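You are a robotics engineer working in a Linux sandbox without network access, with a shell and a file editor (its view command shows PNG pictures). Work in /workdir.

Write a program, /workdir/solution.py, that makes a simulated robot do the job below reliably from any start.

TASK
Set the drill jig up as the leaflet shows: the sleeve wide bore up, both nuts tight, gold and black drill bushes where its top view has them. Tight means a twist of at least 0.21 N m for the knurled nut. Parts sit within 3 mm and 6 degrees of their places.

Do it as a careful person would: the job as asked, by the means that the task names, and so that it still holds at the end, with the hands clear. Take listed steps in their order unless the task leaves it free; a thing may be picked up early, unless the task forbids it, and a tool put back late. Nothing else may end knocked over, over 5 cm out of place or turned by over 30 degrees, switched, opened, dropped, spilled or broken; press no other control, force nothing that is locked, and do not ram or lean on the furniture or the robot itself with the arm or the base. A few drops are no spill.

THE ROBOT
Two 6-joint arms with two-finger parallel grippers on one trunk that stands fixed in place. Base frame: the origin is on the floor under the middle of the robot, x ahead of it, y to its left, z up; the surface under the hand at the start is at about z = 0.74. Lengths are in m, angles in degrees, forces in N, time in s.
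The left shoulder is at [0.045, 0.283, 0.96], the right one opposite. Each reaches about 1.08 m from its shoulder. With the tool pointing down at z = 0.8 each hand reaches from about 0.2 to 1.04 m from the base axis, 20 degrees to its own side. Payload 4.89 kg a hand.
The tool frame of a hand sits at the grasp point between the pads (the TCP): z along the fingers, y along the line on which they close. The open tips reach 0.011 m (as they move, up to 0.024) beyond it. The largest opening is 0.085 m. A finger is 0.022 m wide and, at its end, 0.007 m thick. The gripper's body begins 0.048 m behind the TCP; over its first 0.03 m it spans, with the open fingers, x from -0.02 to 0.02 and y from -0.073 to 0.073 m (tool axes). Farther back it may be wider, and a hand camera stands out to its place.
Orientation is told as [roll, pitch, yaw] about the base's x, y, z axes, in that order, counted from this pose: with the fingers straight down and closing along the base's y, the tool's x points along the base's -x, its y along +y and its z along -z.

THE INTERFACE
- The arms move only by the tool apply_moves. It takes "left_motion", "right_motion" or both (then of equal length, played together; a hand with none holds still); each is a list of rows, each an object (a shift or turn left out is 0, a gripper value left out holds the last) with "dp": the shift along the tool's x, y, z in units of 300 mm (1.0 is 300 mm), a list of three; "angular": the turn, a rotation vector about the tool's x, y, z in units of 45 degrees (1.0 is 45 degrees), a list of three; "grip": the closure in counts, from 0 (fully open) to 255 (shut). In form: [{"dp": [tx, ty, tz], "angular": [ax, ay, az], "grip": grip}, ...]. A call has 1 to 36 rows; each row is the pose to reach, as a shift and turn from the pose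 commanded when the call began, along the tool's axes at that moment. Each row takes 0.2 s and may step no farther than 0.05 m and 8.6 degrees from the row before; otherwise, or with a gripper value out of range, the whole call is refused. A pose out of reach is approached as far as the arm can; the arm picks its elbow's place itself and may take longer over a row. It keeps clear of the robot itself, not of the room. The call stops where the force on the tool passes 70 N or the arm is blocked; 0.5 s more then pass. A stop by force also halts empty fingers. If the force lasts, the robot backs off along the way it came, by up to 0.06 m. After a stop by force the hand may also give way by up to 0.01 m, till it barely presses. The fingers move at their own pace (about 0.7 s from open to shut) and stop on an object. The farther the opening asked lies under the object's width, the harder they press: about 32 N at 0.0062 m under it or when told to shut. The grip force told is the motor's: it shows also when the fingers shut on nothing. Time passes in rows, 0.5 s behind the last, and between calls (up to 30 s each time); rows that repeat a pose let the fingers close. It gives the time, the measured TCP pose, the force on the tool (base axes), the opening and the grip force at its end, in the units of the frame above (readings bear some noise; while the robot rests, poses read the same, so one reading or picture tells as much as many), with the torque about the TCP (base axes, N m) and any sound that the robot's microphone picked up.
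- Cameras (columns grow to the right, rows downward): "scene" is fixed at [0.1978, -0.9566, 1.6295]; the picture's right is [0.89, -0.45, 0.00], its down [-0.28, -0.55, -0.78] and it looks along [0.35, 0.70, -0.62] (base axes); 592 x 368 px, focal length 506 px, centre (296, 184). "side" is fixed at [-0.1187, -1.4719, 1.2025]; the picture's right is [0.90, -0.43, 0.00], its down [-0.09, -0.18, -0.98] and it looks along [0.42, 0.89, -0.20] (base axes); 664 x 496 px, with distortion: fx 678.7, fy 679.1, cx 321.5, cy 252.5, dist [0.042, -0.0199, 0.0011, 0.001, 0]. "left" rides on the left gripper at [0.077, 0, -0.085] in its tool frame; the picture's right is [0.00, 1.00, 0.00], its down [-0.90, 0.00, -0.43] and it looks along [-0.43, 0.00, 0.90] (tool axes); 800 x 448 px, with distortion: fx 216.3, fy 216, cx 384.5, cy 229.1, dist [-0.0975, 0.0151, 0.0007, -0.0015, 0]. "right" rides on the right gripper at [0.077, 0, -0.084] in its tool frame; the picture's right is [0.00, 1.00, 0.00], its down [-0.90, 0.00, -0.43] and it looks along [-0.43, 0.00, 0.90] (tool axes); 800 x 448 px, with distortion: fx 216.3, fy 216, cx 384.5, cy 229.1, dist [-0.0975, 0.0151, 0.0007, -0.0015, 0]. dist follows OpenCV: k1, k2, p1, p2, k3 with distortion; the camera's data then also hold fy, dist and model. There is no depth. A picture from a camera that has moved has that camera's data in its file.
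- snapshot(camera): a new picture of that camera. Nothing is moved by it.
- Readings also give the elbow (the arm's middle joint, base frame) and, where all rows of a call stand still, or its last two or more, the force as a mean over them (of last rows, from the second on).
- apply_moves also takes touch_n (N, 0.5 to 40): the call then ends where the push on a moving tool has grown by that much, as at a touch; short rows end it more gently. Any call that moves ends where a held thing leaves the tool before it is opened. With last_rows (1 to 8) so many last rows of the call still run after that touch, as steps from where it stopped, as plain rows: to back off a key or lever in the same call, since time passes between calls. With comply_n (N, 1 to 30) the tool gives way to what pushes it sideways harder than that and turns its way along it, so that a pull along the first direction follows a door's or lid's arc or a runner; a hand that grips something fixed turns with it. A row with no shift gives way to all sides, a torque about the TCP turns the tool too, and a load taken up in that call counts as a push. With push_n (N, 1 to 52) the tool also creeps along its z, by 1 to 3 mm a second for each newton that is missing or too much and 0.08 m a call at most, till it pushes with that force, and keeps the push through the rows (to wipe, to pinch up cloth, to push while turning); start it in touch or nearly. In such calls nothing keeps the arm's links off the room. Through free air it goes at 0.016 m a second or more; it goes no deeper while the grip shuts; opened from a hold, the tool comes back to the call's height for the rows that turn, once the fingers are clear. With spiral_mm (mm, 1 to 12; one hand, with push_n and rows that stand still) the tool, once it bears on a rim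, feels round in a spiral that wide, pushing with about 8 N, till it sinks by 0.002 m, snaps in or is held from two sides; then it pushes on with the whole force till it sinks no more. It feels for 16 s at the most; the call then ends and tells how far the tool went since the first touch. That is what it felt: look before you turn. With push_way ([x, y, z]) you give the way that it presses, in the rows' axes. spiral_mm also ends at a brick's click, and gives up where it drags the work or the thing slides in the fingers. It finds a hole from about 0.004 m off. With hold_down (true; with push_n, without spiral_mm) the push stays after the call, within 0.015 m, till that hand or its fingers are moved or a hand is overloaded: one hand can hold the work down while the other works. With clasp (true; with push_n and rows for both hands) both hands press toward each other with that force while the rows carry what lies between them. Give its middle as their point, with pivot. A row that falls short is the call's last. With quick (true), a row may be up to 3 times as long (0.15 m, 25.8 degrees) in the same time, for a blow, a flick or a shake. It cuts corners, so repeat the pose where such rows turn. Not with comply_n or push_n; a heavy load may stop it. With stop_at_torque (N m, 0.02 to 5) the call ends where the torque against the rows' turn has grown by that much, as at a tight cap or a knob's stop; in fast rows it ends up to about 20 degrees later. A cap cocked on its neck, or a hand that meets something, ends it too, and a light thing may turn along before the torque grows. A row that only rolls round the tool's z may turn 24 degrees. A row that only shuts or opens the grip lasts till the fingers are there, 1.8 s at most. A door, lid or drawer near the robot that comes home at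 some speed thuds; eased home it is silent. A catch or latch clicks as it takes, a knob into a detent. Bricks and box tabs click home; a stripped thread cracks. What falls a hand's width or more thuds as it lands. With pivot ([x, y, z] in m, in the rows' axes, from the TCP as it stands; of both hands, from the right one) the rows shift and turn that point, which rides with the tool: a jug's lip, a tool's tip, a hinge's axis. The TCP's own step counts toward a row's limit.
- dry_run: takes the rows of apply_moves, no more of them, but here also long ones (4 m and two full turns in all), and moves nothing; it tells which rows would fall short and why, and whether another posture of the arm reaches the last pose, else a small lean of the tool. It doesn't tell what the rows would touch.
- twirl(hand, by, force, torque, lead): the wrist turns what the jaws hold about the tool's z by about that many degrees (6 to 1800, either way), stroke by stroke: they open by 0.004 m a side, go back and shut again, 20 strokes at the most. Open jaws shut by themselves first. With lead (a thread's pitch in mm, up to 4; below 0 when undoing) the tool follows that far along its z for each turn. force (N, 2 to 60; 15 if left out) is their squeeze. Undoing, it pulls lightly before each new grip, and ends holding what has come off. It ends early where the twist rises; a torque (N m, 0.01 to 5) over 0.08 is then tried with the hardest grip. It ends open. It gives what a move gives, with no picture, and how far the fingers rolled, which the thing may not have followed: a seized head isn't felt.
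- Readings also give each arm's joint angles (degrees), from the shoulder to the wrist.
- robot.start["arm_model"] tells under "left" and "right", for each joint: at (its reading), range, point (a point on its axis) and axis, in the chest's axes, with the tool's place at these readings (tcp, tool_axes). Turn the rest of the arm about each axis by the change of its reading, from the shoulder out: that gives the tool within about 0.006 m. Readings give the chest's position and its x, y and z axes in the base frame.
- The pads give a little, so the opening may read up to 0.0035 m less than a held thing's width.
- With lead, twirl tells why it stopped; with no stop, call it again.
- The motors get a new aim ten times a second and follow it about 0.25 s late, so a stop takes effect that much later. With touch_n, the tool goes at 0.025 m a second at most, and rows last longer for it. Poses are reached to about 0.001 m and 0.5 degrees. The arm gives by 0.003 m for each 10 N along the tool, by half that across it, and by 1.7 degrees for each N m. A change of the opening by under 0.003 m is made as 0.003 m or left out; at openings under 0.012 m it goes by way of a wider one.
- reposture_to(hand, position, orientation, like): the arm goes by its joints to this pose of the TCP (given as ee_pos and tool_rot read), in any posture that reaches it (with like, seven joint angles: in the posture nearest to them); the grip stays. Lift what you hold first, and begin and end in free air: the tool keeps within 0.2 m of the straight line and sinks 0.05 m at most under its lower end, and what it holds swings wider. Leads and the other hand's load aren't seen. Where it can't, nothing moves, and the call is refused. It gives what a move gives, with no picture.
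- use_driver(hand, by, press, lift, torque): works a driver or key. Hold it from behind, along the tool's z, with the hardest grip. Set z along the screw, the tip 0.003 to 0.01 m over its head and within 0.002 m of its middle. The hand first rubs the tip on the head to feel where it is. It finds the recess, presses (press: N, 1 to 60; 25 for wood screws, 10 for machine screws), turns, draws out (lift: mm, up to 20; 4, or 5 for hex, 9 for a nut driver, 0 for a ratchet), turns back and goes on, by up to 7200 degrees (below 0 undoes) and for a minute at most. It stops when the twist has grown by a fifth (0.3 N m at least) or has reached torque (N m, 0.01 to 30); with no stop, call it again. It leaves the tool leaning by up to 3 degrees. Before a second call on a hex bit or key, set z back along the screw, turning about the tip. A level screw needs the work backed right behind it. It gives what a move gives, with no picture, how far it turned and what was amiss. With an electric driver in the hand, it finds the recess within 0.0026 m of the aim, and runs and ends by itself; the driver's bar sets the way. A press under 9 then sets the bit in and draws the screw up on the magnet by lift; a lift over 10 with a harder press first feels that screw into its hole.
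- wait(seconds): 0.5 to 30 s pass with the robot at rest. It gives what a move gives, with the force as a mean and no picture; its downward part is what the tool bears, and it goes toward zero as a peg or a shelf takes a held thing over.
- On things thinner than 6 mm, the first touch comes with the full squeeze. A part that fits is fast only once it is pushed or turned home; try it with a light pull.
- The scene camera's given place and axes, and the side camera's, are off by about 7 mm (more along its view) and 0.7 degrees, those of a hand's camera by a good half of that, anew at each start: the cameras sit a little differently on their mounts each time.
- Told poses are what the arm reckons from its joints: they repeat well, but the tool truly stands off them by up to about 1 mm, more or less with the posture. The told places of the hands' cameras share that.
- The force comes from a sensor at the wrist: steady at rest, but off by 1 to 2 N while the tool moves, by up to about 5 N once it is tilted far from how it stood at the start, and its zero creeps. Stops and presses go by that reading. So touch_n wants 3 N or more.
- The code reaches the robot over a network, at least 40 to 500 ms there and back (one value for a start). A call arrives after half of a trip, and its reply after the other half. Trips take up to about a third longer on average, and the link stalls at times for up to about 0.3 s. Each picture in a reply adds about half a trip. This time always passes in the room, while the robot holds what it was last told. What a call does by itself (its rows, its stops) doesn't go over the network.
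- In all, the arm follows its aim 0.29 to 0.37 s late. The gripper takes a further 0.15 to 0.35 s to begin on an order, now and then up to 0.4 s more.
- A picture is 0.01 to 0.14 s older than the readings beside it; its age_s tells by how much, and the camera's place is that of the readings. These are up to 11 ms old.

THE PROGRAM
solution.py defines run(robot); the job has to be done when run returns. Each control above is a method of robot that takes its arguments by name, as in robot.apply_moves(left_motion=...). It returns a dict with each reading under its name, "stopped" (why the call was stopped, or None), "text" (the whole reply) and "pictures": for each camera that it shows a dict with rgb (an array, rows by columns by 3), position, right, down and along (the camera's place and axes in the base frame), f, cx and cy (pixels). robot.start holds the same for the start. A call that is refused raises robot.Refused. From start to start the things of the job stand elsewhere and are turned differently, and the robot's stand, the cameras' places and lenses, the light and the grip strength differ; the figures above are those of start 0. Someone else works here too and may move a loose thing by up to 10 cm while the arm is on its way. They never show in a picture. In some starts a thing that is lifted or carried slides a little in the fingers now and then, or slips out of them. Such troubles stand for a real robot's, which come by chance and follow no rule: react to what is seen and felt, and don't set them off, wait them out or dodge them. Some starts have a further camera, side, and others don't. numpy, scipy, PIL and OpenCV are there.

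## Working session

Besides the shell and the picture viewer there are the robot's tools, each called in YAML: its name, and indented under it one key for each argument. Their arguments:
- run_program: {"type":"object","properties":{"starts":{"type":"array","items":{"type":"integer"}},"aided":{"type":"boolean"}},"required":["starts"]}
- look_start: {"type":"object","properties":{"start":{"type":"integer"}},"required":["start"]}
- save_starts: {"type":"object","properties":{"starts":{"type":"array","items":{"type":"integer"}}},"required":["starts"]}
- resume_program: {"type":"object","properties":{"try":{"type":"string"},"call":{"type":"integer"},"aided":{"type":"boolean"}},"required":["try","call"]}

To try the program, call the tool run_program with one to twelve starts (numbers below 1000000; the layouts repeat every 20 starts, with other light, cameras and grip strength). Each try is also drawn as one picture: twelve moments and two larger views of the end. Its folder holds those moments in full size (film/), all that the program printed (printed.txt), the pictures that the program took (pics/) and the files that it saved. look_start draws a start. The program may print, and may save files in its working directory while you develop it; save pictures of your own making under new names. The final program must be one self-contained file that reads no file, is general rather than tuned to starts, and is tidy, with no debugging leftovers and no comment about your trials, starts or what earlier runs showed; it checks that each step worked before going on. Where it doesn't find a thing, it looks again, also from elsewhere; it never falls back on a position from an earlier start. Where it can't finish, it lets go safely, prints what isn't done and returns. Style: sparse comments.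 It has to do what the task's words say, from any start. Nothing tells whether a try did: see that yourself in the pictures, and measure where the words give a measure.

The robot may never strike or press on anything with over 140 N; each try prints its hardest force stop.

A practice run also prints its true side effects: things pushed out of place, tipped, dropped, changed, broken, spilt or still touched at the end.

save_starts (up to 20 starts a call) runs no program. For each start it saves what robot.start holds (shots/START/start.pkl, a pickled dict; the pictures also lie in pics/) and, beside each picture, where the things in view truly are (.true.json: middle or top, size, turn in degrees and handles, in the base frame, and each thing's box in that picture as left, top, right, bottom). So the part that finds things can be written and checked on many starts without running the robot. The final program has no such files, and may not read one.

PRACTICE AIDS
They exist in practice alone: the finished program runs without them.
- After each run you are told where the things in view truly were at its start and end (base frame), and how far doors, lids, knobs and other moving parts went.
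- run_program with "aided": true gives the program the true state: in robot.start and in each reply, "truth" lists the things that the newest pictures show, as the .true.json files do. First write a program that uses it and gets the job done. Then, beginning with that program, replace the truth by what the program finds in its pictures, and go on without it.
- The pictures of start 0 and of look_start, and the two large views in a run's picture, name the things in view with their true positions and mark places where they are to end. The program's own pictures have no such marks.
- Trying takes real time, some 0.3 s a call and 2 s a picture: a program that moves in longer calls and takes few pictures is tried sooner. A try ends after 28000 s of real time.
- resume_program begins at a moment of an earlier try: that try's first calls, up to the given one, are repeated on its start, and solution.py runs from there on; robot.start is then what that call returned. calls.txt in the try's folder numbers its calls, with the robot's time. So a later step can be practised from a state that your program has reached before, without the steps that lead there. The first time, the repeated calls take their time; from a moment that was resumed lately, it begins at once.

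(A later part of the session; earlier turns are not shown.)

```bash
cd /workdir; cat src/d_arm.py src/e_plan.py
```

```text
# ---------------------------------------------------------------- the arms

FINGERS_DOWN = np.diag([-1.0, 1.0, -1.0])
WIDE_OPEN = 0.085


def tool_axes(pose):
    return Rotation.from_euler('xyz', pose[3:], degrees=True).as_matrix() @ FINGERS_DOWN


def tool_pose(tcp, axes):
    return np.r_[tcp, Rotation.from_matrix(axes @ FINGERS_DOWN).as_euler('xyz', degrees=True)]


def shifted(pose, shift):
    return pose + np.r_[shift, 0, 0, 0]


def drawn_back(pose, length):
    return shifted(pose, -length * tool_axes(pose)[:, 2])


def closure(width):
    return int(np.clip(round((WIDE_OPEN - width) / 0.000333), 0, 255))


@cache
def hand_skin(width):
    """Points on the gripper and its camera, in the tool's axes."""
    gap, tip = width / 2 / MM, tip_reach(width) / MM
    widest = 62 + 0.28 * gap
    finger = [(22, gap, gap + 8, tip - 38, tip, 5), (28, gap, gap + 31, tip - 60, tip - 39, 9),
              (40, gap / 2 + 4, (gap + 31 + widest) / 2, tip - 78, tip - 60, 10)]
    boxes = [(Solid((wide, outer - inner), back, front, at=(0, side * (inner + outer) / 2)), step)
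             for wide, inner, outer, back, front, step in finger for side in SIGNS]
    boxes += [(Solid((40, 2 * widest), -90, -52), 11), (Solid((80, 80), -215, -88), 20),
              (Solid((66, 60), -130, -79, at=(69, 0)), 12), (Solid((30, 44), -130, -78, at=(-45, 0)), 12)]
    return np.vstack([box.skin(step * MM) for box, step in boxes])


class Linkage:
    """The arm's joints, to tell what it reaches and where its links then are."""

    def __init__(self, model, start):
        chest, axes = np.array(start['chest position']), np.array(start['chest axes']).T
        self.at, self.range = np.radians(model['at']), np.radians(model['range'])
        self.points, self.axes = np.array(model['point']) @ axes.T + chest, np.array(model['axis']) @ axes.T
        self.tcp, self.tool = axes @ model['tcp'] + chest, axes @ np.array(model['tool_axes']).T

    def forward(self, joints):
        rotation, shift, points, axes = np.eye(3), np.zeros(3), [], []
        for point, axis, angle in zip(self.points, self.axes, joints - self.at):
            points.append(rotation @ point + shift)
            axes.append(rotation @ axis)
            rotation = turn(axes[-1] * angle) @ rotation
            shift = points[-1] - rotation @ point
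        return np.array(points), np.array(axes), rotation @ self.tcp + shift, rotation @ self.tool

    def links(self, pose):
        """Points along the forearm and wrist with the tool at this pose; None if it is out of easy reach."""
        joints, wanted = self.at.copy(), tool_axes(pose)
        for _ in range(40):
            points, axes, tcp, tool = self.forward(joints)
            error = np.r_[pose[:3] - tcp, 0.3 * cv2.Rodrigues(wanted @ tool.T)[0].ravel()]
            if norm(error) < 0.002:
                break
            jacobian = np.c_[np.cross(axes, tcp - points), 0.3 * axes].T
            change = jacobian.T @ np.linalg.solve(jacobian @ jacobian.T + 2e-4 * np.eye(6), error)
            joints += change / max(1, np.abs(change).max() / 0.3)
        else:
            return None
        slack = np.minimum(joints - self.range[:, 0], self.range[:, 1] - joints)[np.ptp(self.range, axis=1) > 0]
        if slack.min() < np.radians(8) or abs(np.sin(joints[5])) < 0.35:
            return None
        return np.vstack([np.linspace(a, b, 5) for a, b in zip(points[3:-1], points[4:])])


class Hand:
    def __init__(self, robot, side, scene):
        self.robot, self.side, self.scene = robot, side, scene
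        self.outward = 1 if side == 'left' else -1
        self.linkage = Linkage(robot.start['arm_model'][side], robot.start)
        self.reading, self.camera = robot.start, Camera()
        self.part = self.hold = None  # the part in the fingers, and its place in the tool's axes
        self.jig = None  # the jig's base as this arm reckons it
        self.parked = False

    def read(self, name):
        return np.array(self.reading[f'{self.side}_{name}'], float)

    @property
    def width(self):
        return round(float(self.read('width')), 3)

    @property
    def pose(self):
        pose = np.r_[self.read('ee_pos'), self.read('tool_rot')]
        change = self.read('joint angles') - np.degrees(self.linkage.at)
        yaw = self.robot.start[self.side + '_tool_rot'][2] + (change * self.linkage.axes[:, 2])[[0, -1]].sum()
        pose[5] += 360 * round((yaw - pose[5]) / 360)
        return pose

    @property
    def headroom(self):
        """The long plate is carried higher, for it may swing in the fingers."""
        return 0.03 if self.part and self.part.kind is PLATE else 0.0

    def carried(self, pose):
        axes = tool_axes(pose)
        return Thing(self.hold.kind, pose[:3] + axes @ self.hold.centre, axes @ self.hold.axes)

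    def rows(self, poses, grip=None):
        now = self.pose
        axes = tool_axes(now)
        return [{'dp': (axes.T @ (pose - now)[:3] / 0.3).tolist(),
                 'angular': (Rotation.from_matrix(axes.T @ tool_axes(pose)).as_rotvec(degrees=True) / 45).tolist(),
                 **({} if grip is None else {'grip': grip})} for pose in poses]

    def note(self, reply):
        """Takes in a reply. Raises Trouble if the part has left the fingers."""
        self.reading = reply
        if self.part and ('left the tool' in (reply['stopped'] or '') or self.width < self.part.kind.width - 0.005):
            part, self.part = self.part, None
            part.centre, part.dropped = self.carried(self.pose).centre, True
            raise Trouble(f'the {part.kind.name} slipped from the fingers')
        return reply['stopped']

    def move(self, *way, step=0.045, grip=None, **options):
        """Goes straight from pose to pose; step may be given for each. Returns why it stopped, if it did."""
        poses = [self.pose]
        for goal, length in zip(way, np.broadcast_to(step, len(way))):
            change = goal - poses[-1]
            count = int(np.ceil(max(norm(change[:3]) / length, norm(change[3:]) / 7.5, 1)))
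            poses += list(np.linspace(poses[-1], goal, count + 1)[1:])
        poses, self.parked = poses[1:], False
        while poses:
            stop = self.note(self.robot.apply_moves(**{self.side + '_motion': self.rows(poses[:36], grip)}, **options))
            if stop:
                return stop
            poses = poses[36:]
            if poses and norm((poses[0] - self.pose)[:3]) > 0.049:
                return 'the arm fell short'
        return None

    def go(self, *way, **options):
        """A move through free air."""
        stop = self.move(*way, **options)
        if stop or norm((self.pose - way[-1])[:3]) > 0.012:
            raise Trouble(f'the {self.side} arm did not get there: {stop or "out of reach"}')

    def settle(self, pose, tolerance=0.35 * MM):
        for _ in range(3):
            error = self.pose - pose
            if norm(error[:2]) < tolerance and abs(error[2]) < 2 * tolerance and np.abs(error[3:]).max() < 0.35:
                break
            self.go(pose, pose)

    def set_fingers(self, grip):
        self.move(self.pose, grip=grip)

    def look(self):
        picture = self.robot.snapshot(camera=self.side)['pictures'][self.side]
        pose = self.pose
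        return View(picture, self.camera, (pose[:3], tool_axes(pose)), self.width, self.scene)

    def gaps(self, pose, width, things, load=None):
        """The hand's least distance from each solid nearby, from the table and from the walls."""
        points = hand_skin(round(width, 3)) @ tool_axes(pose).T + pose[:3]
        if load:
            points = np.vstack([points, load.skin[::3]])
        gaps = list(self.scene.walls(points).min(1))
        for thing in things:
            near = points[norm(points - thing.centre, axis=1) < thing.kind.reach + 0.025]
            if len(near):
                local = thing.local(near)
                gaps += [solid.distance(local).min() for solid in thing.kind.solids]
        return np.array(gaps)

    def can_reach(self, pose):
        """Whether the arm gets there, and to just above, with its links clear of the room."""
        for trial in (pose, shifted(pose, 0.08 * UP)):
            links = self.linkage.links(trial)
            if links is None:
                return False
            gaps = [self.scene.walls(links)] + [thing.distance(links) for thing in self.scene.things()]
            if min(gap.min() for gap in gaps) < 0.064:
                return False
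        return True

    def travel(self, goal, opening=None):
        """Goes to a pose over the top of everything in the way; with a part, no higher than it has to."""
        start, things = self.pose, self.scene.things()
        width = max(self.width, opening or 0)
        count = int(max(norm((goal - start)[:2]) / 0.025, norm((goal - start)[3:]) / 7.5)) + 2
        way = np.linspace(start, goal, count)
        if self.part:
            way[1:, 2] = min(start[2], goal[2] - self.headroom)
        for pose in way:
            for _ in range(60):
                gaps = self.gaps(pose, width, things, self.part and self.carried(pose))
                if gaps[0] > 0.045 and np.all(gaps[4:] > 0.016):
                    break
                pose[2] += 0.008
        need = maximum_filter(way[:, 2], 3) + self.headroom
        need[-1] = max(need[-1], goal[2])
        way[:, 2] = np.minimum(np.maximum.accumulate(need), np.maximum.accumulate(need[::-1])[::-1])
        if way[0, 2] > start[2] + 0.004 and start[2] < self.scene.level + 0.2:
            self.go(way[0], step=0.03)
        way = way[1:] if self.part else np.vstack([way[2:-1:2], way[-1]])
        self.go(*way, goal, goal, step=0.03 if self.part else 0.045, grip=None if opening is None else closure(opening))

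    def aim(self, eye, yaw=0.0, pitch=0.0):
        """The pose that puts the camera at a place."""
        pose = np.r_[eye, 0, pitch, yaw]
        return shifted(pose, -tool_axes(pose) @ [0.077, 0, -0.085])

    def view_from(self, pose):
        """A picture from this pose, or from a little higher; None if there is no room."""
        for _ in range(4):
            if self.gaps(pose, WIDE_OPEN, self.scene.things()).min() > 0.014:
                if not self.can_reach(pose):
                    return None
                self.travel(pose, WIDE_OPEN)
                return self.look()
            pose = shifted(pose, 0.02 * UP)
        return None

    def feel(self, point, axes, margin):
        """The height of a small top near this point, by a touch of the fingertips."""
        yaw = (np.degrees(np.arctan2(axes[1, 0], axes[0, 0])) - self.pose[5] + 90) % 180 - 90 + self.pose[5]
        pose = np.r_[point + tip_reach(0.007) * UP, 0, 0, yaw if abs(yaw) < 130 else yaw - 180 * np.sign(yaw)]
        self.travel(shifted(pose, (margin + 0.02) * UP), 0.007)
        self.settle(shifted(pose, margin * UP), MM)
        touched = self.move(shifted(pose, -0.012 * UP), step=0.001, touch_n=4)
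        height = self.pose[2] - tip_reach(self.width)
        self.go(shifted(self.pose, 0.04 * UP), step=0.02)
        if not touched:
            raise Trouble('the fingertips felt nothing where they should')
        return height

    def refresh(self):
        self.note(self.robot.wait(seconds=1))

    def back_off(self):
        if self.pose[2] < self.scene.level + 0.16:
            self.move(drawn_back(self.pose, 0.05), step=0.01, touch_n=15)

    def park(self):
        if not self.parked:
            self.travel(np.array([0.36, self.outward * 0.33, 1.34, 0, 0, 0]), WIDE_OPEN)
            self.parked = True


# ---------------------------------------------------------------- ways to hold a part

Plan = namedtuple('Plan', 'hand hold opening pick target seated')


class Seat:
    """A part's place on the jig. Its foot goes down from the height entry to the height foot (mm)."""

    def __init__(self, kind, x, y, foot, entry):
        self.kind, self.depth, self.part = kind, (entry - foot) * MM, None
        self.place = np.array([x, y, foot]) * MM + (kind.half - BASE.half) * UP

    def on(self, jig):
        return Thing(self.kind, jig.world(self.place), jig.axes)


def holding(hold, thing):
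    """The tool's pose when a part, held like this, is where the thing is."""
    axes = thing.axes @ hold.axes.T
    return tool_pose(thing.centre - axes @ hold.centre, axes)


def holds(kind, pitches):
    """Places of a part in the tool's axes, with the fingers at these angles to its axis, and their costs."""
    middle, half = kind.body.centre, kind.body.half[2]
    line = middle + np.arange(MM / 2 - half, half, MM)[:, None] * UP
    for pitch in pitches:
        axes = (turn([0, np.radians(pitch), 0]) @ FINGERS_DOWN).T
        if pitch:
            shifts = product((-0.7, -0.35, 0, 0.35, 0.7), (-3, 0, 3, 7))
            options = [(middle + along * max(half, 0.008) * UP + depth * MM * axes[2], 1.0) for along, depth in shifts]
        else:
            options = [((kind.tips + rise * MM) * UP, rise / 3) for rise in (0, 2.3, 5)]
        for tips, cost in options:
            x, _, z = ((line - tips) @ axes.T).T
            contact = np.sum((np.abs(x) < 0.010) & (z < (-1.5 * MM if pitch else 0))) * MM
            if contact >= min(0.006, half):
                yield cost + bool(pitch) * 0.008 / contact, Thing(kind, tip_reach(kind.width) * UP - axes @ tips, axes)


def look_alikes(thing):
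    """The turns of a thing that leave it the same; a round one that lies keeps its y axis level."""
    for axes in (thing.axes, thing.axes * [1, -1, -1])[:1 + thing.kind.two_way]:
        if not thing.kind.body.round:
            spins = (0, np.pi)
        elif abs(axes[2, 2]) > 0.97:
            spins = np.radians(np.arange(0, 360, 15))
        else:
            spins = np.arctan2(axes[2, 1], axes[2, 0]) + np.array([0, np.pi])
        yield from (Thing(thing.kind, thing.centre, axes @ turn(spin * UP)) for spin in spins)


class Planner:
    def __init__(self, scene):
        self.scene, self.failed = scene, []

    def ranked(self, hand, hold, things, openings, rise=0.0):
        """The poses in which the hand has room at one of these things, best first: cost, pose, opening, thing."""
        others, found = self.scene.things(), []
        for thing in (alike for thing in things for alike in look_alikes(thing)):
            if (thing.axes @ hold.axes.T)[2, 2] > -0.55:
                continue
            pose = shifted(holding(hold, thing), rise * UP)
            around = [other for other in others if norm(other.centre - thing.centre) > 1e-6]
            shut = hand.gaps(pose, hold.kind.width, around)
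            if abs(pose[5]) > 165 or shut.min() < 0.5 * MM:
                continue
            tried = sum(norm((pose - old)[:3]) < 0.01 and norm((pose - old)[3:]) < 20 for old in self.failed)
            for extra, opening in enumerate(openings):
                gaps = np.r_[shut, hand.gaps(pose, opening, around)]
                if gaps.min() > 0.5 * MM:
                    cost = np.exp(-gaps / 0.004).sum() / 2 + 0.6 * extra + 0.2 * (pose[5] / 110) ** 4 + 0.7 * tried
                    found.append((cost, pose, opening, thing))
        return sorted(found, key=lambda option: option[0])

    def spots(self, hand, kind, rest, near):
        """The part resting like this on a free stretch of the table."""
        scene = self.scene
        points = grid(np.arange(scene.low[0] + 0.09, scene.base.centre[0] + 0.1, 0.02),
                      scene.base.centre[1] + hand.outward * np.arange(-0.1, 0.45, 0.02), scene.level).reshape(-1, 3)
        others = [other for other in scene.things() if norm(other.centre - near) > 1e-6]
        room = np.min([other.distance(points + 0.01 * UP) for other in others], 0)
        worth = np.minimum(room, kind.reach + 0.08) - 0.1 * norm((points - near)[:, :2], axis=1)
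        height = kind.width / 2 if rest is LYING else kind.half
        yaws = np.arange(0, 360, 30) if rest is LYING or kind is PLATE else (0,)
        for _ in range(2):
            point = points[worth.argmax()]
            worth[norm(points - point, axis=1) < 0.1] = -np.inf
            for yaw in np.radians(yaws):
                thing = Thing(kind, point + height * UP, turn(yaw * UP) @ rest)
                free = all(other.distance(thing.skin).min() > 0.015 for other in others if other.near(thing, 0.02))
                if free and (rest is not LYING or self.can_raise(hand, thing)):
                    yield thing

    def can_raise(self, hand, thing):
        slanted = (next(holds(thing.kind, [pitch]))[1] for pitch in (-50, 50))
        return any(hand.can_reach(pose) for hold in slanted
                   for _, pose, _, _ in self.ranked(hand, hold, [thing], [thing.kind.width + 0.013], 0.01))

    def best(self, hand, part, pitches, targets, seated):
        kind, options = part.kind, []
        openings = [min(kind.width + extra, WIDE_OPEN) for extra in (0.013, 0.006)]
        for cost, hold in holds(kind, pitches):
            picks = self.ranked(hand, hold, [part], openings)
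            places = self.ranked(hand, hold, targets, [kind.width + 0.007], 2.5 * MM) if picks else []
            for pick, place in product(picks[:10], places[:10]):
                total = cost + pick[0] + place[0] + abs(pick[1][5] - place[1][5]) / 900
                options.append((total, Plan(hand, hold, pick[2], pick[1], place[3], seated), place[1]))
        verdicts = {}
        for _, plan, place in sorted(options, key=lambda option: option[0]):
            for pose in (plan.pick, place):
                if id(pose) not in verdicts:
                    verdicts[id(pose)] = hand.can_reach(pose)
                if not verdicts[id(pose)]:
                    break
            else:
                return plan
        return None

    def plan(self, hands, part, seat):
        """Straight to the seat if that can be done, else to the table, turned as far toward upright as possible."""
        kind = part.kind
        direct = {PILLAR: (0, 20, 40, 50), PLATE: (0, 15, 30)}.get(kind, (0,))
        stages = [(None, (0,)), (None, direct[1:])]
        if kind is not PILLAR:
            stages.append((UPRIGHT, (0, 20, 40, 50)))
        if len(kind.rests()) > 2 - kind.two_way and kind is not PLATE:
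            stages += [(LYING, (40, 50, 90, 130, 140)), (INVERTED, (180,))]
        for (rest, pitches), hand in product(stages, hands):
            targets = [seat.on(hand.jig)] if rest is None else list(self.spots(hand, kind, rest, part.centre))
            plan = self.best(hand, part, {sign * pitch for pitch in pitches for sign in SIGNS}, targets, rest is None)
            if plan:
                return plan
        raise Trouble(f'there is no room to grip the {kind.name}')

    def put_aside(self, hand):
        """A place on the table for the part in the hand."""
        for rest, rise in product((UPRIGHT, LYING, INVERTED), (2.5 * MM, 8 * MM)):
            spots = self.spots(hand, hand.hold.kind, rest, hand.pose[:3])
            for _, pose, _, target in self.ranked(hand, hand.hold, spots, [hand.hold.kind.width + 0.007], rise):
                if hand.can_reach(pose):
                    return target
        raise Unfinished(f'there is no room to put the {hand.hold.kind.name} down')
```

```bash
cd /workdir; cat src/f_job.py
```

```text
# ---------------------------------------------------------------- the job

PLATE_FOOT, PLATE_TOP, NUT_FOOT, THREAD_START = 59, 73, 77, 85
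THREAD_PITCH, RUN_DOWN = 1.25, (THREAD_START - NUT_FOOT) * MM
SNUG, TIGHT, FIRM = 0.12, 0.23, 0.33  # twists, N m


class Job:
    def __init__(self, robot):
        self.robot, self.scene = robot, Scene()
        self.hands = [Hand(robot, side, self.scene) for side in ('right', 'left')]
        self.planner = Planner(self.scene)
        self.seats = [Seat(SLEEVE, 0, 0, BASE_TOP, BOSS_TOP)]
        self.seats += [Seat(PILLAR, s * PILLAR_HOLE, 0, 8, BASE_TOP) for s in SIGNS]
        self.seats += [Seat(SPACER, s * STUD, 0, BASE_TOP, STUD_TOP) for s in SIGNS]
        self.seats += [Seat(PLATE, 0, 0, PLATE_FOOT, STUD_TOP)]
        self.seats += [Seat(WASHER, s * STUD, 0, PLATE_TOP, STUD_TOP) for s in SIGNS]
        self.seats += [Seat(NUT, s * STUD, 0, THREAD_START, STUD_TOP) for s in SIGNS]

    def use(self, hand):
        for other in self.hands:
            if other is not hand:
                other.park()
        return hand

    def hands_for(self, point):
        """Both hands, the better placed one first."""
        return sorted(self.hands, key=lambda hand: -hand.outward * point[1] - 0.05 * (not hand.parked))

    def attempt(self, step, tries):
        """Repeats a step until it has gone through and returned something."""
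        for number in range(tries):
            try:
                if result := step(number):
                    return result
            except (Trouble, self.robot.Refused) as trouble:
                print(f'Trying again: {trouble}.')
                self.recover()
        raise Unfinished('a step failed again and again')

    def recover(self):
        for hand in self.hands:
            for _ in range(3):
                try:
                    hand.refresh()
                    if hand.part:
                        self.set_down(hand, self.planner.put_aside(hand))
                    hand.back_off()
                    break
                except (Trouble, self.robot.Refused) as trouble:
                    print(f'Also: {trouble}.')

    # ------------------------------------------------------------ looking

    def views(self, hand, eyes, count=None):
        """Pictures from those of these places of the camera, each with the hand's yaw, that there is room for."""
        self.use(hand)
        views = (hand.view_from(hand.aim([x, y, self.scene.level + height], yaw)) for x, y, height, yaw in eyes)
        return list(islice(filter(None, views), count))

    def find_jig(self, number):
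        scene, views = self.scene, []
        for hand in self.hands[::-1]:
            views += self.views(hand, [(0.45 + 0.06 * number * (-1) ** number, hand.outward * y, 0.53, 0)
                                       for y in (0.24, 0.08)])
        scene.base = scene.find_base(views)
        scene.survey_room(views)
        return True

    def gauge(self, hand, number):
        """Measures the jig's base, and with it the hand's camera, by sight and touch. Returns the wider views."""
        scene = self.scene
        x, y, _ = scene.base.centre
        height, hand.camera.lens[:] = 0.205 + 0.015 * number, 0
        close = self.views(hand, [(x, y + 0.03, height, -90), (x - 0.07, y, height, 0), (x, y - 0.03, height, 90)])
        if len(close) < 2:
            raise Trouble("the jig's base can't be seen from near by")
        base, spread = scene.find_base(close) if number else scene.base, [0.01, 0.01, 0, 0, 0, 0.05]
        base, share = fit_edges(base, close, spread, (24, 18, 13, 9, 6, 4, 2, 1.5), calibrate=True)
        if share < 0.75 - 0.1 * number:
            raise Trouble("the jig's base is not clear")
        boss = base.world((BOSS_TOP * MM - BASE.half) * UP)
        base.centre[2] += hand.feel(boss, base.axes, 0.015) - boss[2]
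        wide = self.sweep(hand, number)
        hand.jig, _ = fit_edges(base, close + wide, spread, (5, 3, 2, 1.5), calibrate=True)
        scene.base = Thing(BASE, np.mean([other.jig.centre for other in self.hands if other.jig], 0), base.axes)
        scene.level = scene.base.centre[2] - BASE.half
        return wide

    def sweep(self, hand, number):
        """Pictures of this hand's half of the table."""
        x, y, _ = self.scene.base.centre
        dx, dy, yaw = ((0, 0, 0), (0.05, 0.06, 25), (-0.04, -0.05, -25))[number % 3]
        places = ((0.09, 0.09), (-0.15, 0.09), (-0.15, 0.32), (0.09, 0.32))
        return self.views(hand, [(x + u + dx, y + hand.outward * (v + dy), 0.28, yaw) for u, v in places])

    def open_seats(self):
        """Where a part might be in place already."""
        seats = [seat for seat in self.seats if not seat.part]
        kinds = (GOLD_BUSH, BLACK_BUSH) if seats[0].kind in (GOLD_BUSH, BLACK_BUSH) else (seats[0].kind,)
        return [Thing(kind, seat.on(self.scene.base).centre - depth * UP, UPRIGHT)
                for seat in seats if seat.kind in kinds
                for kind in kinds for depth in ((0, RUN_DOWN) if kind is NUT else (0,))]

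    def survey(self, number, views=None):
        hands = sorted(self.hands, key=lambda hand: hand.parked)
        views = views or [view for hand in hands for view in self.sweep(hand, number)]
        self.scene.update(views, self.scene.low, self.scene.high, self.open_seats())

    def read_leaflet(self, number):
        leaflet = self.scene.leaflet
        target = leaflet.world(np.array([0.07 + 0.07 * (number // 3), (-0.08, 0.08, 0)[number % 3], 0]))
        hand = self.use(self.hands_for(target)[0])
        yaw = np.degrees(np.arctan2(-leaflet.axes[0, 1], leaflet.axes[1, 1]))
        away = turn(np.radians(yaw) * UP) @ [-0.75, 0, 0.66]
        view = hand.view_from(hand.aim(target + 0.2 * away, yaw, -25))
        if not view:
            raise Trouble("the leaflet can't be seen from near by")
        return self.scene.read_bushes(view)

    def prepare(self):
        scene, views = self.scene, []
        self.attempt(self.find_jig, 4)
        for hand in self.hands:
            views += self.attempt(partial(self.gauge, hand), 4)
        with suppress(Trouble):
            scene.survey_room(views)
        for (ahead, left), kind in sorted(self.attempt(self.read_leaflet, 9).items()):
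            self.seats.append(Seat(kind, left * BUSH_HOLE, -ahead * BUSH_HOLE, PLATE_FOOT, PLATE_TOP))
        scene.holder, *scene.loose = (unseen(kind) for kind in (HOLDER, *(seat.kind for seat in self.seats)))
        self.survey(0, views)

    def close_views(self, point, number):
        hand = self.hands_for(point)[0]
        yaw = (0, 30, -30, 60, -60)[number % 5]
        height = max(0.2, self.scene.floor(point) - self.scene.level + 0.17)
        offsets = ((-0.035, 0.07), (-0.035, -0.07), (-0.12, 0), (-0.1, -0.15), (0.03, -0.17), (-0.16, -0.08))
        places = [(point + turn(np.radians(yaw) * UP) @ [ahead, out * hand.outward, 0])[:2] for ahead, out in offsets]
        places[:2] = sorted(places[:2], key=lambda place: norm(place - hand.pose[:2]))
        views = self.views(hand, [(*place, height, yaw) for place in places], 2)
        if len(views) < 2:
            raise Trouble('there is no room for a close look')
        return views

    def locate(self, seat, number):
        """The loose part for this seat, seen just now from near by."""
        goal, surveys = seat.on(self.scene.base).centre, 0
        for look in range(number, number + 10):
            parts = [part for part in self.scene.loose if part.kind is seat.kind]
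            part = min(parts, key=lambda p: (p.lost and not p.dropped, not p.dropped, norm(p.centre - goal)))
            if not part.lost or part.dropped:
                point, part.dropped = part.centre, False
                self.scene.update(self.close_views(point, look), point[:2] - 0.12, point[:2] + 0.12, self.open_seats())
                if not part.lost and norm((part.centre - point)[:2]) < 0.04:
                    return part
            elif surveys < 5:
                surveys += 1
                self.survey(number + surveys)
            else:
                raise Unfinished(f'a {seat.kind.name} is not to be found')
        raise Trouble(f'the {seat.kind.name} is not clear from near by')

    def sighted(self, part, view):
        """The part where this picture shows it, if that is about where it is expected."""
        others = [other for other in self.scene.things(part) if other.near(part, 0.05)]
        match = Match(part, [view], others)
        if part.tilt > 10 and part.kind is not PLATE:
            best = match.climb(moves_of(part, False))
            return part if best.quality() > 0.2 and norm(best.thing.centre - part.centre) < 0.007 else None
        quality = match.quality()
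        fit, share = fit_edges(part, [view], ON_TOP, (4, 2, 1.5), others)
        if norm(fit.centre - part.centre) < 0.004 and share > 0.5 and quality > 0:
            return fit
        return part if quality > 0.55 else None

    # ------------------------------------------------------------ handling

    def pick(self, plan, part):
        hand = self.use(plan.hand)
        hover = drawn_back(plan.pick, 0.045)
        hand.travel(hover, plan.opening)
        hand.settle(hover, MM)
        seen = self.sighted(part, hand.look())
        if not seen:
            raise Trouble(f'the {part.kind.name} is no longer where it was')
        self.planner.failed.append(plan.pick)
        axes = seen.axes @ part.axes.T if part.kind is PLATE else np.eye(3)
        pose = tool_pose(seen.centre + axes @ (plan.pick[:3] - part.centre), axes @ tool_axes(plan.pick))
        hand.settle(drawn_back(pose, 0.035))
        if hand.move(drawn_back(pose, 0.004), pose, step=(0.004, 0.001), touch_n=6):
            if norm((hand.pose - pose)[:3]) > 0.003:
                raise Trouble(f'a finger met something beside the {part.kind.name}')
            hand.move(drawn_back(hand.pose, MM))
        hand.set_fingers(255)
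        if not -0.004 < hand.width - part.kind.width < 0.003:
            hand.set_fingers(closure(max(plan.opening, hand.width + 0.005)))
            raise Trouble(f'the fingers did not close on the {part.kind.name}')
        centre = (seen.centre - hand.pose[:3]) @ tool_axes(hand.pose)
        hand.part, hand.hold, part.lost = part, Thing(part.kind, centre * [1, 0, 1], plan.hold.axes), True
        if hand.move(shifted(hand.pose, 0.02 * UP), step=0.005, touch_n=25):
            self.release(hand)
            raise Trouble(f'the {part.kind.name} is caught')
        self.planner.failed.pop()

    def release(self, hand):
        part, hand.part = hand.part, None
        part.adopt(hand.carried(hand.pose))
        hand.set_fingers(closure(part.kind.width + 0.007))
        hand.go(drawn_back(hand.pose, 0.012), drawn_back(hand.pose, 0.045), step=(0.004, 0.02))

    def set_down(self, hand, target):
        part, pose = hand.part, holding(hand.hold, target)
        hand.travel(shifted(pose, (0.02 + hand.headroom) * UP))
        hand.move(shifted(pose, 0.006 * UP), shifted(pose, -0.003 * UP), step=(0.002, 0.001), touch_n=4)
        hand.move(shifted(hand.pose, 0.5 * MM * UP))
        self.release(hand)
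        part.adopt(target)

    def check_hold(self, hand):
        """Looks whether the plate has slid or swung in the fingers."""
        view, held, axes = hand.look(), hand.carried(hand.pose), tool_axes(hand.pose)
        fit, share = fit_edges(held, [view], IN_FINGERS, (12, 8, 5, 3, 2, 1.5), frame=axes)
        if share > 0.55 and norm(fit.skin - held.skin, axis=1).max() > 0.002:
            hand.hold = Thing(PLATE, (fit.centre - hand.pose[:3]) @ axes, axes.T @ fit.axes)
        if fit.tilt > 5 if share > 0.55 else Match(held, [view], ()).quality() < 0.6:
            raise Trouble('the plate has slid in the fingers')

    def insert(self, hand, target, depth):
        """Brings the part in the hand down into its seat."""
        name = target.kind.name
        hand.travel(shifted(holding(hand.hold, target), (depth + 0.018 + hand.headroom) * UP))
        if target.kind is PLATE:
            self.check_hold(hand)
        pose = holding(hand.hold, target)
        hand.settle(shifted(pose, (depth + 0.008) * UP))
        heights = sorted({depth + 0.003, max(depth - 0.004, 0.003), 0.003, -0.002}, reverse=True)
        steps = [0.001 if height < 0 or depth - 0.005 < height < depth else 0.003 for height in heights]
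        hand.move(*(shifted(pose, height * UP) for height in heights), step=steps, touch_n=4 if depth < 0.01 else 8)
        for width in (3, 5):
            if hand.pose[2] - pose[2] < 0.0025:
                return
            before = hand.pose[2]
            hand.move(hand.pose, hand.pose, hand.pose, push_n=12, spiral_mm=width,
                      push_way=(-UP @ tool_axes(hand.pose)).tolist())
            if hand.pose[2] - pose[2] < min(0.008, depth - 0.006) and before - hand.pose[2] < 0.002:
                return
        if hand.pose[2] - pose[2] > max(0.0025, min(0.008, depth - 0.006)):
            raise Trouble(f'the {name} did not go in')

    def feel_nut(self, hand, seat):
        """How far the nut stands above where it is when run right down."""
        top = seat.on(self.use(hand).jig).centre + (NUT.half - RUN_DOWN) * UP
        proud = hand.feel(top, hand.jig.axes, 0.016) - top[2]
        if proud < -0.0025:
            raise Trouble('the nut is not on its stud')
        return proud

    def reach_round_nut(self, hand, seat, proud):
        hand.hold = next(holds(NUT, [0]))[1]
        pose = holding(hand.hold, Thing(NUT, seat.on(hand.jig).centre + (proud - RUN_DOWN) * UP, UPRIGHT))
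        self.use(hand).travel(drawn_back(pose, 0.03), NUT.width + 0.012)
        hand.settle(drawn_back(pose, 0.025))
        if hand.move(pose, step=0.003, touch_n=6):
            raise Trouble('a finger met something beside the nut')

    def pull_tight(self, hand):
        """Turns the nut on with the hardest grip, till it is firm or the fingers slip. Tells whether it is tight."""
        hand.go(np.r_[hand.pose[:3], 0, 0, np.clip(hand.pose[5], 0, 90)])
        zero, twists = hand.read('torque')[2], []
        hand.set_fingers(255)
        while len(twists) < 28 and max(twists, default=0) < zero + FIRM:
            hand.go(hand.pose - [0, 0, 0, 0, 0, 2.5])
            twists.append(hand.read('torque')[2])
        hand.set_fingers(closure(NUT.width + 0.012))
        twist = max(twists) - (zero + hand.read('torque')[2]) / 2
        print(f'The nut took a twist of {twist:.2f} N m.')
        return twist > TIGHT

    def twist(self, hand, snug=False):
        """Runs the nut between the fingers down, unless it is snug already, and tightens it."""
        hand.part = None
        for _ in range(7):
            if snug and self.pull_tight(hand):
                return hand.go(shifted(hand.pose, 0.04 * UP), step=0.01)
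            snug = hand.note(self.robot.twirl(hand=hand.side, by=1080, torque=SNUG, lead=THREAD_PITCH))
        raise Trouble('the nut does not get tight')

    def undo(self, hand, nut):
        for _ in range(3):
            hand.note(self.robot.twirl(hand=hand.side, by=-1080, force=40, lead=-THREAD_PITCH))
            if abs(hand.width - NUT.width) < 0.004:
                hand.part, nut.lost = nut, True
                return

    def tighten(self, hand, seat, nut):
        """Runs a nut down and feels whether it has come all the way; one that has jammed is taken off again."""
        nut.adopt(seat.on(self.scene.base))
        nut.dropped = True
        if not hand.part:
            self.reach_round_nut(hand, seat, self.feel_nut(hand, seat))
        self.twist(hand)
        proud = self.feel_nut(hand, seat)
        if proud > 0.0025:
            self.reach_round_nut(hand, seat, proud)
            self.undo(hand, nut)
            raise Trouble(f'the nut jammed {proud / MM:.0f} mm too high')
        nut.centre[2] -= RUN_DOWN
        for other in self.seats:
            if other.kind is NUT and other.part:
                self.reach_round_nut(hand, other, 0)
                self.twist(hand, snug=True)
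        nut.dropped = False

    def fill(self, seat, number):
        """One step toward having a part in this seat. True once it is there."""
        scene = self.scene
        part = self.locate(seat, number)
        offset = part.centre - seat.on(scene.base).centre
        hand = self.hands_for(part.centre)[0]
        if norm(offset[:2]) > 0.004 or not -0.01 < offset[2] < 0.004 or part.tilt > 5:
            plan = self.planner.plan(self.hands_for(part.centre), part, seat)
            hand = plan.hand
            self.pick(plan, part)
            if not plan.seated:
                self.set_down(hand, plan.target)
                return False
            self.insert(hand, plan.target, seat.depth)
            if seat.kind is not NUT:
                self.release(hand)
                part.adopt(plan.target)
                if not self.sighted(part, hand.look()):
                    part.lost = part.dropped = True
                    raise Trouble(f'the {seat.kind.name} is not in its seat')
        if seat.kind is NUT:
            self.tighten(hand, seat, part)
        else:
            part.adopt(seat.on(scene.base))
        scene.loose.remove(part)
        scene.fitted.append(part)
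        seat.part = part
        return True

    def look_over(self, number):
        """A last look from above. A seat whose nut or bush doesn't show counts as open again."""
        scene = self.scene
        views = self.close_views(scene.base.centre, number)
        for seat in self.seats:
            if seat.kind in (NUT, GOLD_BUSH, BLACK_BUSH) and not any(self.sighted(seat.part, view) for view in views):
                print(f'A {seat.kind.name} does not show in its seat.')
                scene.fitted.remove(seat.part)
                scene.loose.append(seat.part)
                seat.part.dropped, seat.part = True, None
        return True

    def run(self):
        self.prepare()
        for _ in range(2):
            for seat in self.seats:
                if not seat.part:
                    self.attempt(partial(self.fill, seat), 14)
            self.attempt(self.look_over, 3)
            if all(seat.part for seat in self.seats):
                return
        raise Unfinished("the last look doesn't show every part in its seat")


def run(robot):
    job = Job(robot)
    try:
        job.run()
    except Unfinished as reason:
        left = [seat.kind.name for seat in job.seats if not seat.part]
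        print(f'Not done, because {reason}. Still to fit: {", ".join(left)}.')
    with suppress(Unfinished):
        job.recover()
    for hand in job.hands:
        with suppress(Trouble, robot.Refused):
            hand.park()
```

```bash
cd /workdir; cat src/z_dev.py; cat dev/mk.sh; cat dev/sab.py; cat dev/sm.sh; cat dev/t10.py; ls runs
```

```text
# ================================================================ development harness
import pickle, traceback, time as _time
LOG, EV, VIEWS, NOTES = [], [], {}, []
_NAME = {'sleeve': 'undrilled steel sleeve', 'pillar': 'guide pillar', 'spacer': 'spacer', 'washer': 'thick washer', 'nut': 'knurled nut',
         'gold bush': 'drill bush', 'black bush': 'drill bush', 'holder': 'jig parts holder', 'plate': 'jig plate'}


class Spy:
    def __init__(s, robot):
        s.r, s.start, s.Refused, s.t = robot, robot.start, robot.Refused, 0
        LOG.append(('start', {}, s.strip(robot.start)))

    def strip(s, rep):
        rep = dict(rep)
        rep['pictures'] = {k: {a: b for a, b in p.items() if a != 'rgb'} for k, p in (rep.get('pictures') or {}).items()}
        return rep

    def __getattr__(s, name):
        def call(**kw):
            try:
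                rep = getattr(s.r, name)(**kw)
            except s.Refused as e:
                LOG.append((name, kw, {'refused': str(e)}))
                raise
            LOG.append((name, kw, s.strip(rep)))
            s.t = rep.get('t', s.t)
            return rep
        return call


def _t(th):
    return th and (th.kind.name, th.centre.copy(), th.axes.copy(), th.lost, th.dropped, th.quality)


def _scene(S):
    return dict(level=S.level, low=S.low, high=S.high, base=_t(S.base), holder=_t(S.holder), leaflet=_t(S.leaflet),
                **{k: [_t(t) for t in getattr(S, k)] for k in ('loose', 'fitted', 'strays')})


def _note(*a):
    t = [e[2]['t'] for e in LOG if 't' in e[2]][-1]
    NOTES.append(f'#{len(LOG) - 1} {t:.0f}s ' + ' '.join(str(np.round(x, 1).tolist()) if isinstance(x, (np.ndarray, float)) else str(x) for x in a))


def _off(th):
    truth = [e[2]['truth'] for e in LOG if e[0] == 'snapshot' and e[2].get('truth') is not None][-1:]
    c = [t for t in (truth[0] if truth else []) if t['name'] == _NAME[th.kind.name]]
    if not c:
        return ''
    t = min(c, key=lambda t: norm(th.centre - t['centre']))
    return f"err{np.round((th.centre - t['centre']) * 1e3, 1).tolist()} tilt{th.tilt:.0f}/{t['tilt']}"


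def _wrap(cls, name):
    def deco(f):
        old = getattr(cls, name)
        setattr(cls, name, lambda *a, **k: f(old, *a, **k))
        return f
    return deco


@_wrap(Hand, 'look')
def _(old, h):
    casts = list(h.camera.casts)
    v = old(h)
    v.n = len(LOG) - 1
    VIEWS[v.n] = dict(side=h.side, pose=h.pose, width=h.width, lens=h.camera.lens, casts=casts, scene=_scene(h.scene))
    return v


@_wrap(Hand, 'feel')
def _(old, h, p, *a):
    z = old(h, p, *a)
    _note('feel', h.side, (z - p[2]) * 1e3)
    return z


@_wrap(Scene, 'update')
def _(old, S, views, low, high, places=()):
    before, t0 = _scene(S), _time.process_time()
    old(S, views, low, high, places)
    EV.append(('update', [v.n for v in views], low, high, [_t(p) for p in places], before, _scene(S)))
    ch = [f'{p.kind.name} ' + ('LOST' if p.lost else f'{np.round(p.centre, 3).tolist()} t{p.tilt:.0f} q{p.quality:.2f}')
          for p, b in zip([S.holder] + S.loose, [before['holder']] + before['loose'])
          if p.lost != b[3] or (p.lost and len(views) > 3) or (not p.lost and norm(p.centre - b[1]) > 0.004)]
    _note('update', len(views), f'{_time.process_time() - t0:.1f}s', '; '.join(ch), *(f'STRAY {p.kind.name} {np.round(p.centre, 3).tolist()}' for p in S.strays))


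@_wrap(Planner, 'plan')
def _(old, P, hands, part, seat):
    p = old(P, hands, part, seat)
    _note('PLAN', part.kind.name, f'q{part.quality:.2f}', _off(part), p.hand.side, p.pick[3:], holding(p.hold, p.target)[3:], 'seat' if p.seated else f'table t{p.target.tilt:.0f}')
    return p


@_wrap(Job, 'sighted')
def _(old, J, thing, view, *a):
    r = old(J, thing, view, *a)
    EV.append(('sighted', view.n, _t(thing), _t(r), _scene(J.scene)))
    _note(' sighted', thing.kind.name, *(['NO'] if not r else ['same' if r is thing else (r.centre - thing.centre) * 1e3]), _off(r or thing))
    return r


@_wrap(Job, 'check_hold')
def _(old, J, hand):
    before, n = hand.carried(hand.pose), len(LOG)
    try:
        old(J, hand)
    finally:
        EV.append(('hold', [k for k in VIEWS if k >= n], _t(before), _t(hand.hold), _scene(J.scene)))
    _note(' hold', _off(before), (hand.carried(hand.pose).centre - before.centre) * 1e3)


@_wrap(Job, 'insert')
def _(old, J, hand, target, depth):
    n = len(LOG)
    try:
        return old(J, hand, target, depth)
    finally:
        pose = holding(hand.hold, target)
        _note(' insert', *[('spiral' if 'spiral_mm' in kw else 'touch' if r['stopped'] else 'down') + str(np.round((r[hand.side + '_ee_pos'] - pose[:3]) * 1e3, 1).tolist())
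                           for name, kw, r in LOG[n:] if ('touch_n' in kw or 'push_n' in kw) and 'stopped' in r])


@_wrap(Job, 'undo')
@_wrap(Job, 'twist')
def _(old, J, hand, *a, **k):
    n = len(LOG)
    try:
        return old(J, hand, *a, **k)
    finally:
        _note(' twirl', *[(r.get('fingers rolled'), r[hand.side + '_ee_pos'][2], (r['stopped'] or '')[-40:]) for name, kw, r in LOG[n:] if name == 'twirl' and 'stopped' in r])


@_wrap(Job, 'pull_tight')
def _(old, J, hand):
    n = len(LOG)
    try:
        return old(J, hand)
    finally:
        _note(' pull', LOG[n + 1][2][hand.side + '_grasp_force'], *[round(100 * r[hand.side + '_torque'][2]) for name, kw, r in LOG[n:]])


_run, _print = run, print


def print(*a):
    _note('!!', *a)
    _print(NOTES[-1])


def run(robot):
    try:
        _run(Spy(robot))
    except Exception:
        print(traceback.format_exc()[-900:])
    finally:
        _note('end')
        _print(NOTES[-1])
        open('notes.txt', 'w').write('\n'.join(NOTES) + '\n')
        pickle.dump(dict(log=LOG, ev=EV, views=VIEWS), open('log.pkl', 'wb'))
#!/bin/sh
# no argument: dev/sol.py only; "dev": also solution.py with the harness; "final": solution.py clean
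cd /workdir/src && cat [a-y]_*.py > /workdir/dev/sol.py
[ "$1" = dev ] && cat /workdir/dev/sol.py z_dev.py $2 > /workdir/solution.py
[ "$1" = final ] && cp /workdir/dev/sol.py /workdir/solution.py
exit 0


_done, _rng = {}, []


@_wrap(Hand, 'go')
def _(old, h, *way, **k):
    if not _rng:
        _rng.append(np.random.default_rng(int(abs(h.robot.start['right_ee_pos'][0]) * 1e4) + SEED))
    rng = _rng[0]
    if h.part and len(way) > 3 and id(h.part) not in _done:
        _done[id(h.part)] = 1
        if rng.random() < CHANCE.get(h.part.kind.name, 0.6):
            way = way[:rng.integers(1, len(way) - 1)]
            old(h, *way, **k)
            _note('SAB', h.part.kind.name, h.carried(h.pose).centre * 1e3)
            h.robot.apply_moves(**{h.side + '_motion': [{'grip': closure(h.part.kind.width + 0.004)}]})
            h.note(h.robot.apply_moves(**{h.side + '_motion': [{'grip': 255}]}))
            return
    return old(h, *way, **k)


SEED, CHANCE = 1, {'plate': 0.5}
#!/bin/sh
for d in "$@"; do echo "== $d"; grep -E "!!|spiral| NO |STRAY|LOST|table t|same|twirl| hold| pull|SAB" $d/notes.txt | grep -v "update 8.*holder \[" | sed 's/ sighted//; s/t the wrist rose to the torque asked for/OK/' | cut -c1-${W:-170}; done
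from t4 import *
for name in sys.argv[1:]:
    name,*rng=name.split(':'); a,b=map(int,rng) if rng else (0,9999)
    R=Run(name); t0=time.time(); n=0
    for e in R.ev:
        if e[0]=='update' and a<=e[1][-1]<=b:
            S,vs,o=replay(R,e,bool(rng)); n+=1
            if o: print(name,e[1][-1],len(vs),o[:260])
    print(name,n,f'{time.time()-t0:.0f}s')
002_start0
003_start0
004_start0
005_start0
006_start12
006_start13
006_start15
006_start16
006_start17
006_start6
007_start0
007_start1
007_start14
007_start15
008_start10
008_start11
008_start12
008_start17
008_start2
008_start3
008_start4
008_start5
008_start6
008_start7
008_start8
008_start9
009_start4
010_start10
010_start2
010_start6
010_start8
010_start9
011_start9
012_start11
012_start12
012_start13
012_start16
012_start18
```

```bash
cd /workdir; W=150 dev/sm.sh runs/012_start12 runs/012_start13 runs/012_start16 | head -150
```

```text
== runs/012_start12
#68 134s SAB sleeve [701.9, -10.8, 857.2]
#70 137s !! Trying again: the sleeve slipped from the fingers.
#96 185s update 8 8.6s sleeve LOST
#114 226s update 8 4.7s sleeve LOST STRAY nut [0.735, -0.014, 0.755]
#132 265s update 8 5.7s sleeve LOST STRAY nut [0.734, -0.007, 0.755]
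#150 306s update 8 11.0s sleeve LOST
#168 351s update 8 4.9s sleeve LOST STRAY nut [0.734, -0.015, 0.755]
#168 351s !! Not done, because a sleeve is not to be found. Still to fit: sleeve, pillar, pillar, spacer, spacer, plate, washer, washer, nut, nut, bla
== runs/012_start13
#50 113s update 7 5.7s holder [0.696, -0.151, 0.75] t0 q0.00; sleeve [0.74, 0.323, 0.757] t0 q0.89; pillar [0.715, -0.127, 0.779] t0 q0.82; pillar LOS
#88 199s SAB pillar [685.9, 26.7, 830.0]
#90 202s !! Trying again: the pillar slipped from the fingers.
#115 254s SAB pillar [703.3, -65.9, 823.1]
#117 257s !! Trying again: the pillar slipped from the fingers.
#131 284s  pillar same err[-1.1, 0.9, -0.3] tilt90/90
#144 337s  insert touch[0.2, -0.3, 14.2] spiral[-1.2, 0.3, 8.3] spiral[-1.8, 3.9, 1.4]
#147 341s  pillar same err[-6.0, -13.7, -9.5] tilt0/31
#169 392s update 2 0.2s pillar LOST
#190 437s !! Trying again: there is no room to grip the pillar.
#197 451s !! Trying again: there is no room to grip the pillar.
#204 465s !! Trying again: there is no room to grip the pillar.
#211 481s !! Trying again: there is no room to grip the pillar.
#218 497s !! Trying again: there is no room to grip the pillar.
#225 511s !! Trying again: there is no room to grip the pillar.
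#232 524s !! Trying again: there is no room to grip the pillar.
#239 539s !! Trying again: there is no room to grip the pillar.
#246 554s !! Trying again: there is no room to grip the pillar.
#253 570s !! Trying again: there is no room to grip the pillar.
#260 584s !! Trying again: there is no room to grip the pillar.
#267 598s !! Trying again: there is no room to grip the pillar.
#274 612s !! Trying again: there is no room to grip the pillar.
#281 627s !! Trying again: there is no room to grip the pillar.
#284 636s !! Not done, because a step failed again and again. Still to fit: pillar, spacer, spacer, plate, washer, washer, nut, nut, black bush, gold 
== runs/012_start16
#67 136s SAB sleeve [498.1, -32.7, 809.3]
#69 140s !! Trying again: the sleeve slipped from the fingers.
#104 200s SAB pillar [586.9, 27.4, 830.3]
#106 203s !! Trying again: the pillar slipped from the fingers.
#174 334s SAB spacer [514.3, 215.6, 809.1]
#176 337s !! Trying again: the spacer slipped from the fingers.
#215 408s SAB plate [586.9, 110.1, 884.2]
#217 411s !! Trying again: the plate slipped from the fingers.
#240 452s SAB washer [610.0, -38.2, 837.1]
#242 455s !! Trying again: the washer slipped from the fingers.
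#274 510s SAB washer [614.3, -30.3, 838.2]
#276 512s !! Trying again: the washer slipped from the fingers.
#290 536s !! Trying again: the fingers did not close on the washer.
#327 598s SAB nut [553.8, -77.7, 800.3]
#329 601s !! Trying again: the nut slipped from the fingers.
#351 648s  insert touch[-0.5, -0.2, 3.9] spiral[-0.3, -8.5, -3.1]
#382 698s  pull 40.7 -4 -1 6 5 5 5 5 12 15 23 20 17 16 16 13 14 15 9 10 16 22 25 22 22 22 20 20 16 15 -1
#382 698s  twirl (60.0, 0.8499, 'the grip shut on nothing')
#382 698s !! Trying again: the right arm did not get there: stopped in row 1 (right hand): the held thing left the tool; the commanded pose is now the
#391 716s update 2 0.6s nut [0.672, 0.078, 0.749] t0 q0.27; black bush LOST
#395 724s PLAN nut q0.41 err[1.5, -2.0, 1.8] tilt90/51 left [-0.0, 40.0, 52.2] [0.0, 40.0, 30.0] table t90
#397 729s  nut NO err[1.5, -2.0, 1.8] tilt90/51
#397 729s !! Trying again: the nut is no longer where it was.
#405 741s PLAN nut q0.34 err[1.1, -2.0, 1.8] tilt90/51 left [-0.0, 40.0, 56.5] [0.0, 40.0, 60.0] table t90
#408 747s  nut NO err[1.1, -2.0, 1.8] tilt90/51
#408 747s !! Trying again: the nut is no longer where it was.
#415 760s update 2 0.4s nut LOST
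#434 792s SAB nut [490.6, -105.3, 800.1]
#436 795s !! Trying again: the nut slipped from the fingers.
#447 810s PLAN nut q0.98 err[-0.1, -0.9, 0.3] tilt180/180 right [0.0, 0.0, 0.0] [0.0, 0.0, 0.0] table t180
#449 816s  nut same err[-0.1, -0.9, 0.3] tilt180/180
#466 843s PLAN nut q0.98 err[-0.7, -0.2, 0.3] tilt180/180 right [0.0, 0.0, 0.0] [0.0, 0.0, 0.0] table t180
#468 849s  nut same err[-0.7, -0.2, 0.3] tilt180/180
#485 876s PLAN nut q0.99 err[-0.5, 0.1, 0.3] tilt180/180 right [0.0, 0.0, 0.0] [0.0, 0.0, 0.0] table t180
#487 881s  nut same err[-0.5, 0.1, 0.3] tilt180/180
#504 910s PLAN nut q0.98  right [0.0, 0.0, 0.0] [0.0, 0.0, 0.0] table t180
#506 917s  nut same 
#521 942s PLAN nut q0.98 err[-0.5, -0.5, 0.3] tilt180/180 right [0.0, 0.0, 0.0] [0.0, 0.0, 0.0] table t180
#523 948s  nut same err[-0.5, -0.5, 0.3] tilt180/180
#540 974s PLAN nut q0.99 err[-0.5, 0.1, 0.3] tilt180/180 right [0.0, 0.0, 0.0] [0.0, 0.0, 0.0] table t180
#542 979s  nut same err[-0.5, 0.1, 0.3] tilt180/180
#559 1007s PLAN nut q0.98  right [0.0, 0.0, 0.0] [0.0, 0.0, 0.0] table t180
#561 1012s  nut same 
#577 1039s PLAN nut q0.99 err[-0.9, -0.1, 0.3] tilt180/180 right [0.0, 0.0, 0.0] [0.0, 0.0, 0.0] table t180
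#580 1045s  nut same err[-0.9, -0.1, 0.3] tilt180/180
#597 1074s PLAN nut q0.98 err[-0.9, -0.6, 0.3] tilt180/180 right [0.0, 0.0, 0.0] [0.0, 0.0, 0.0] table t180
#599 1080s  nut same err[-0.9, -0.6, 0.3] tilt180/180
#609 1101s !! Not done, because a step failed again and again. Still to fit: nut, nut, black bush, gold bush, gold bush, black bush.
```

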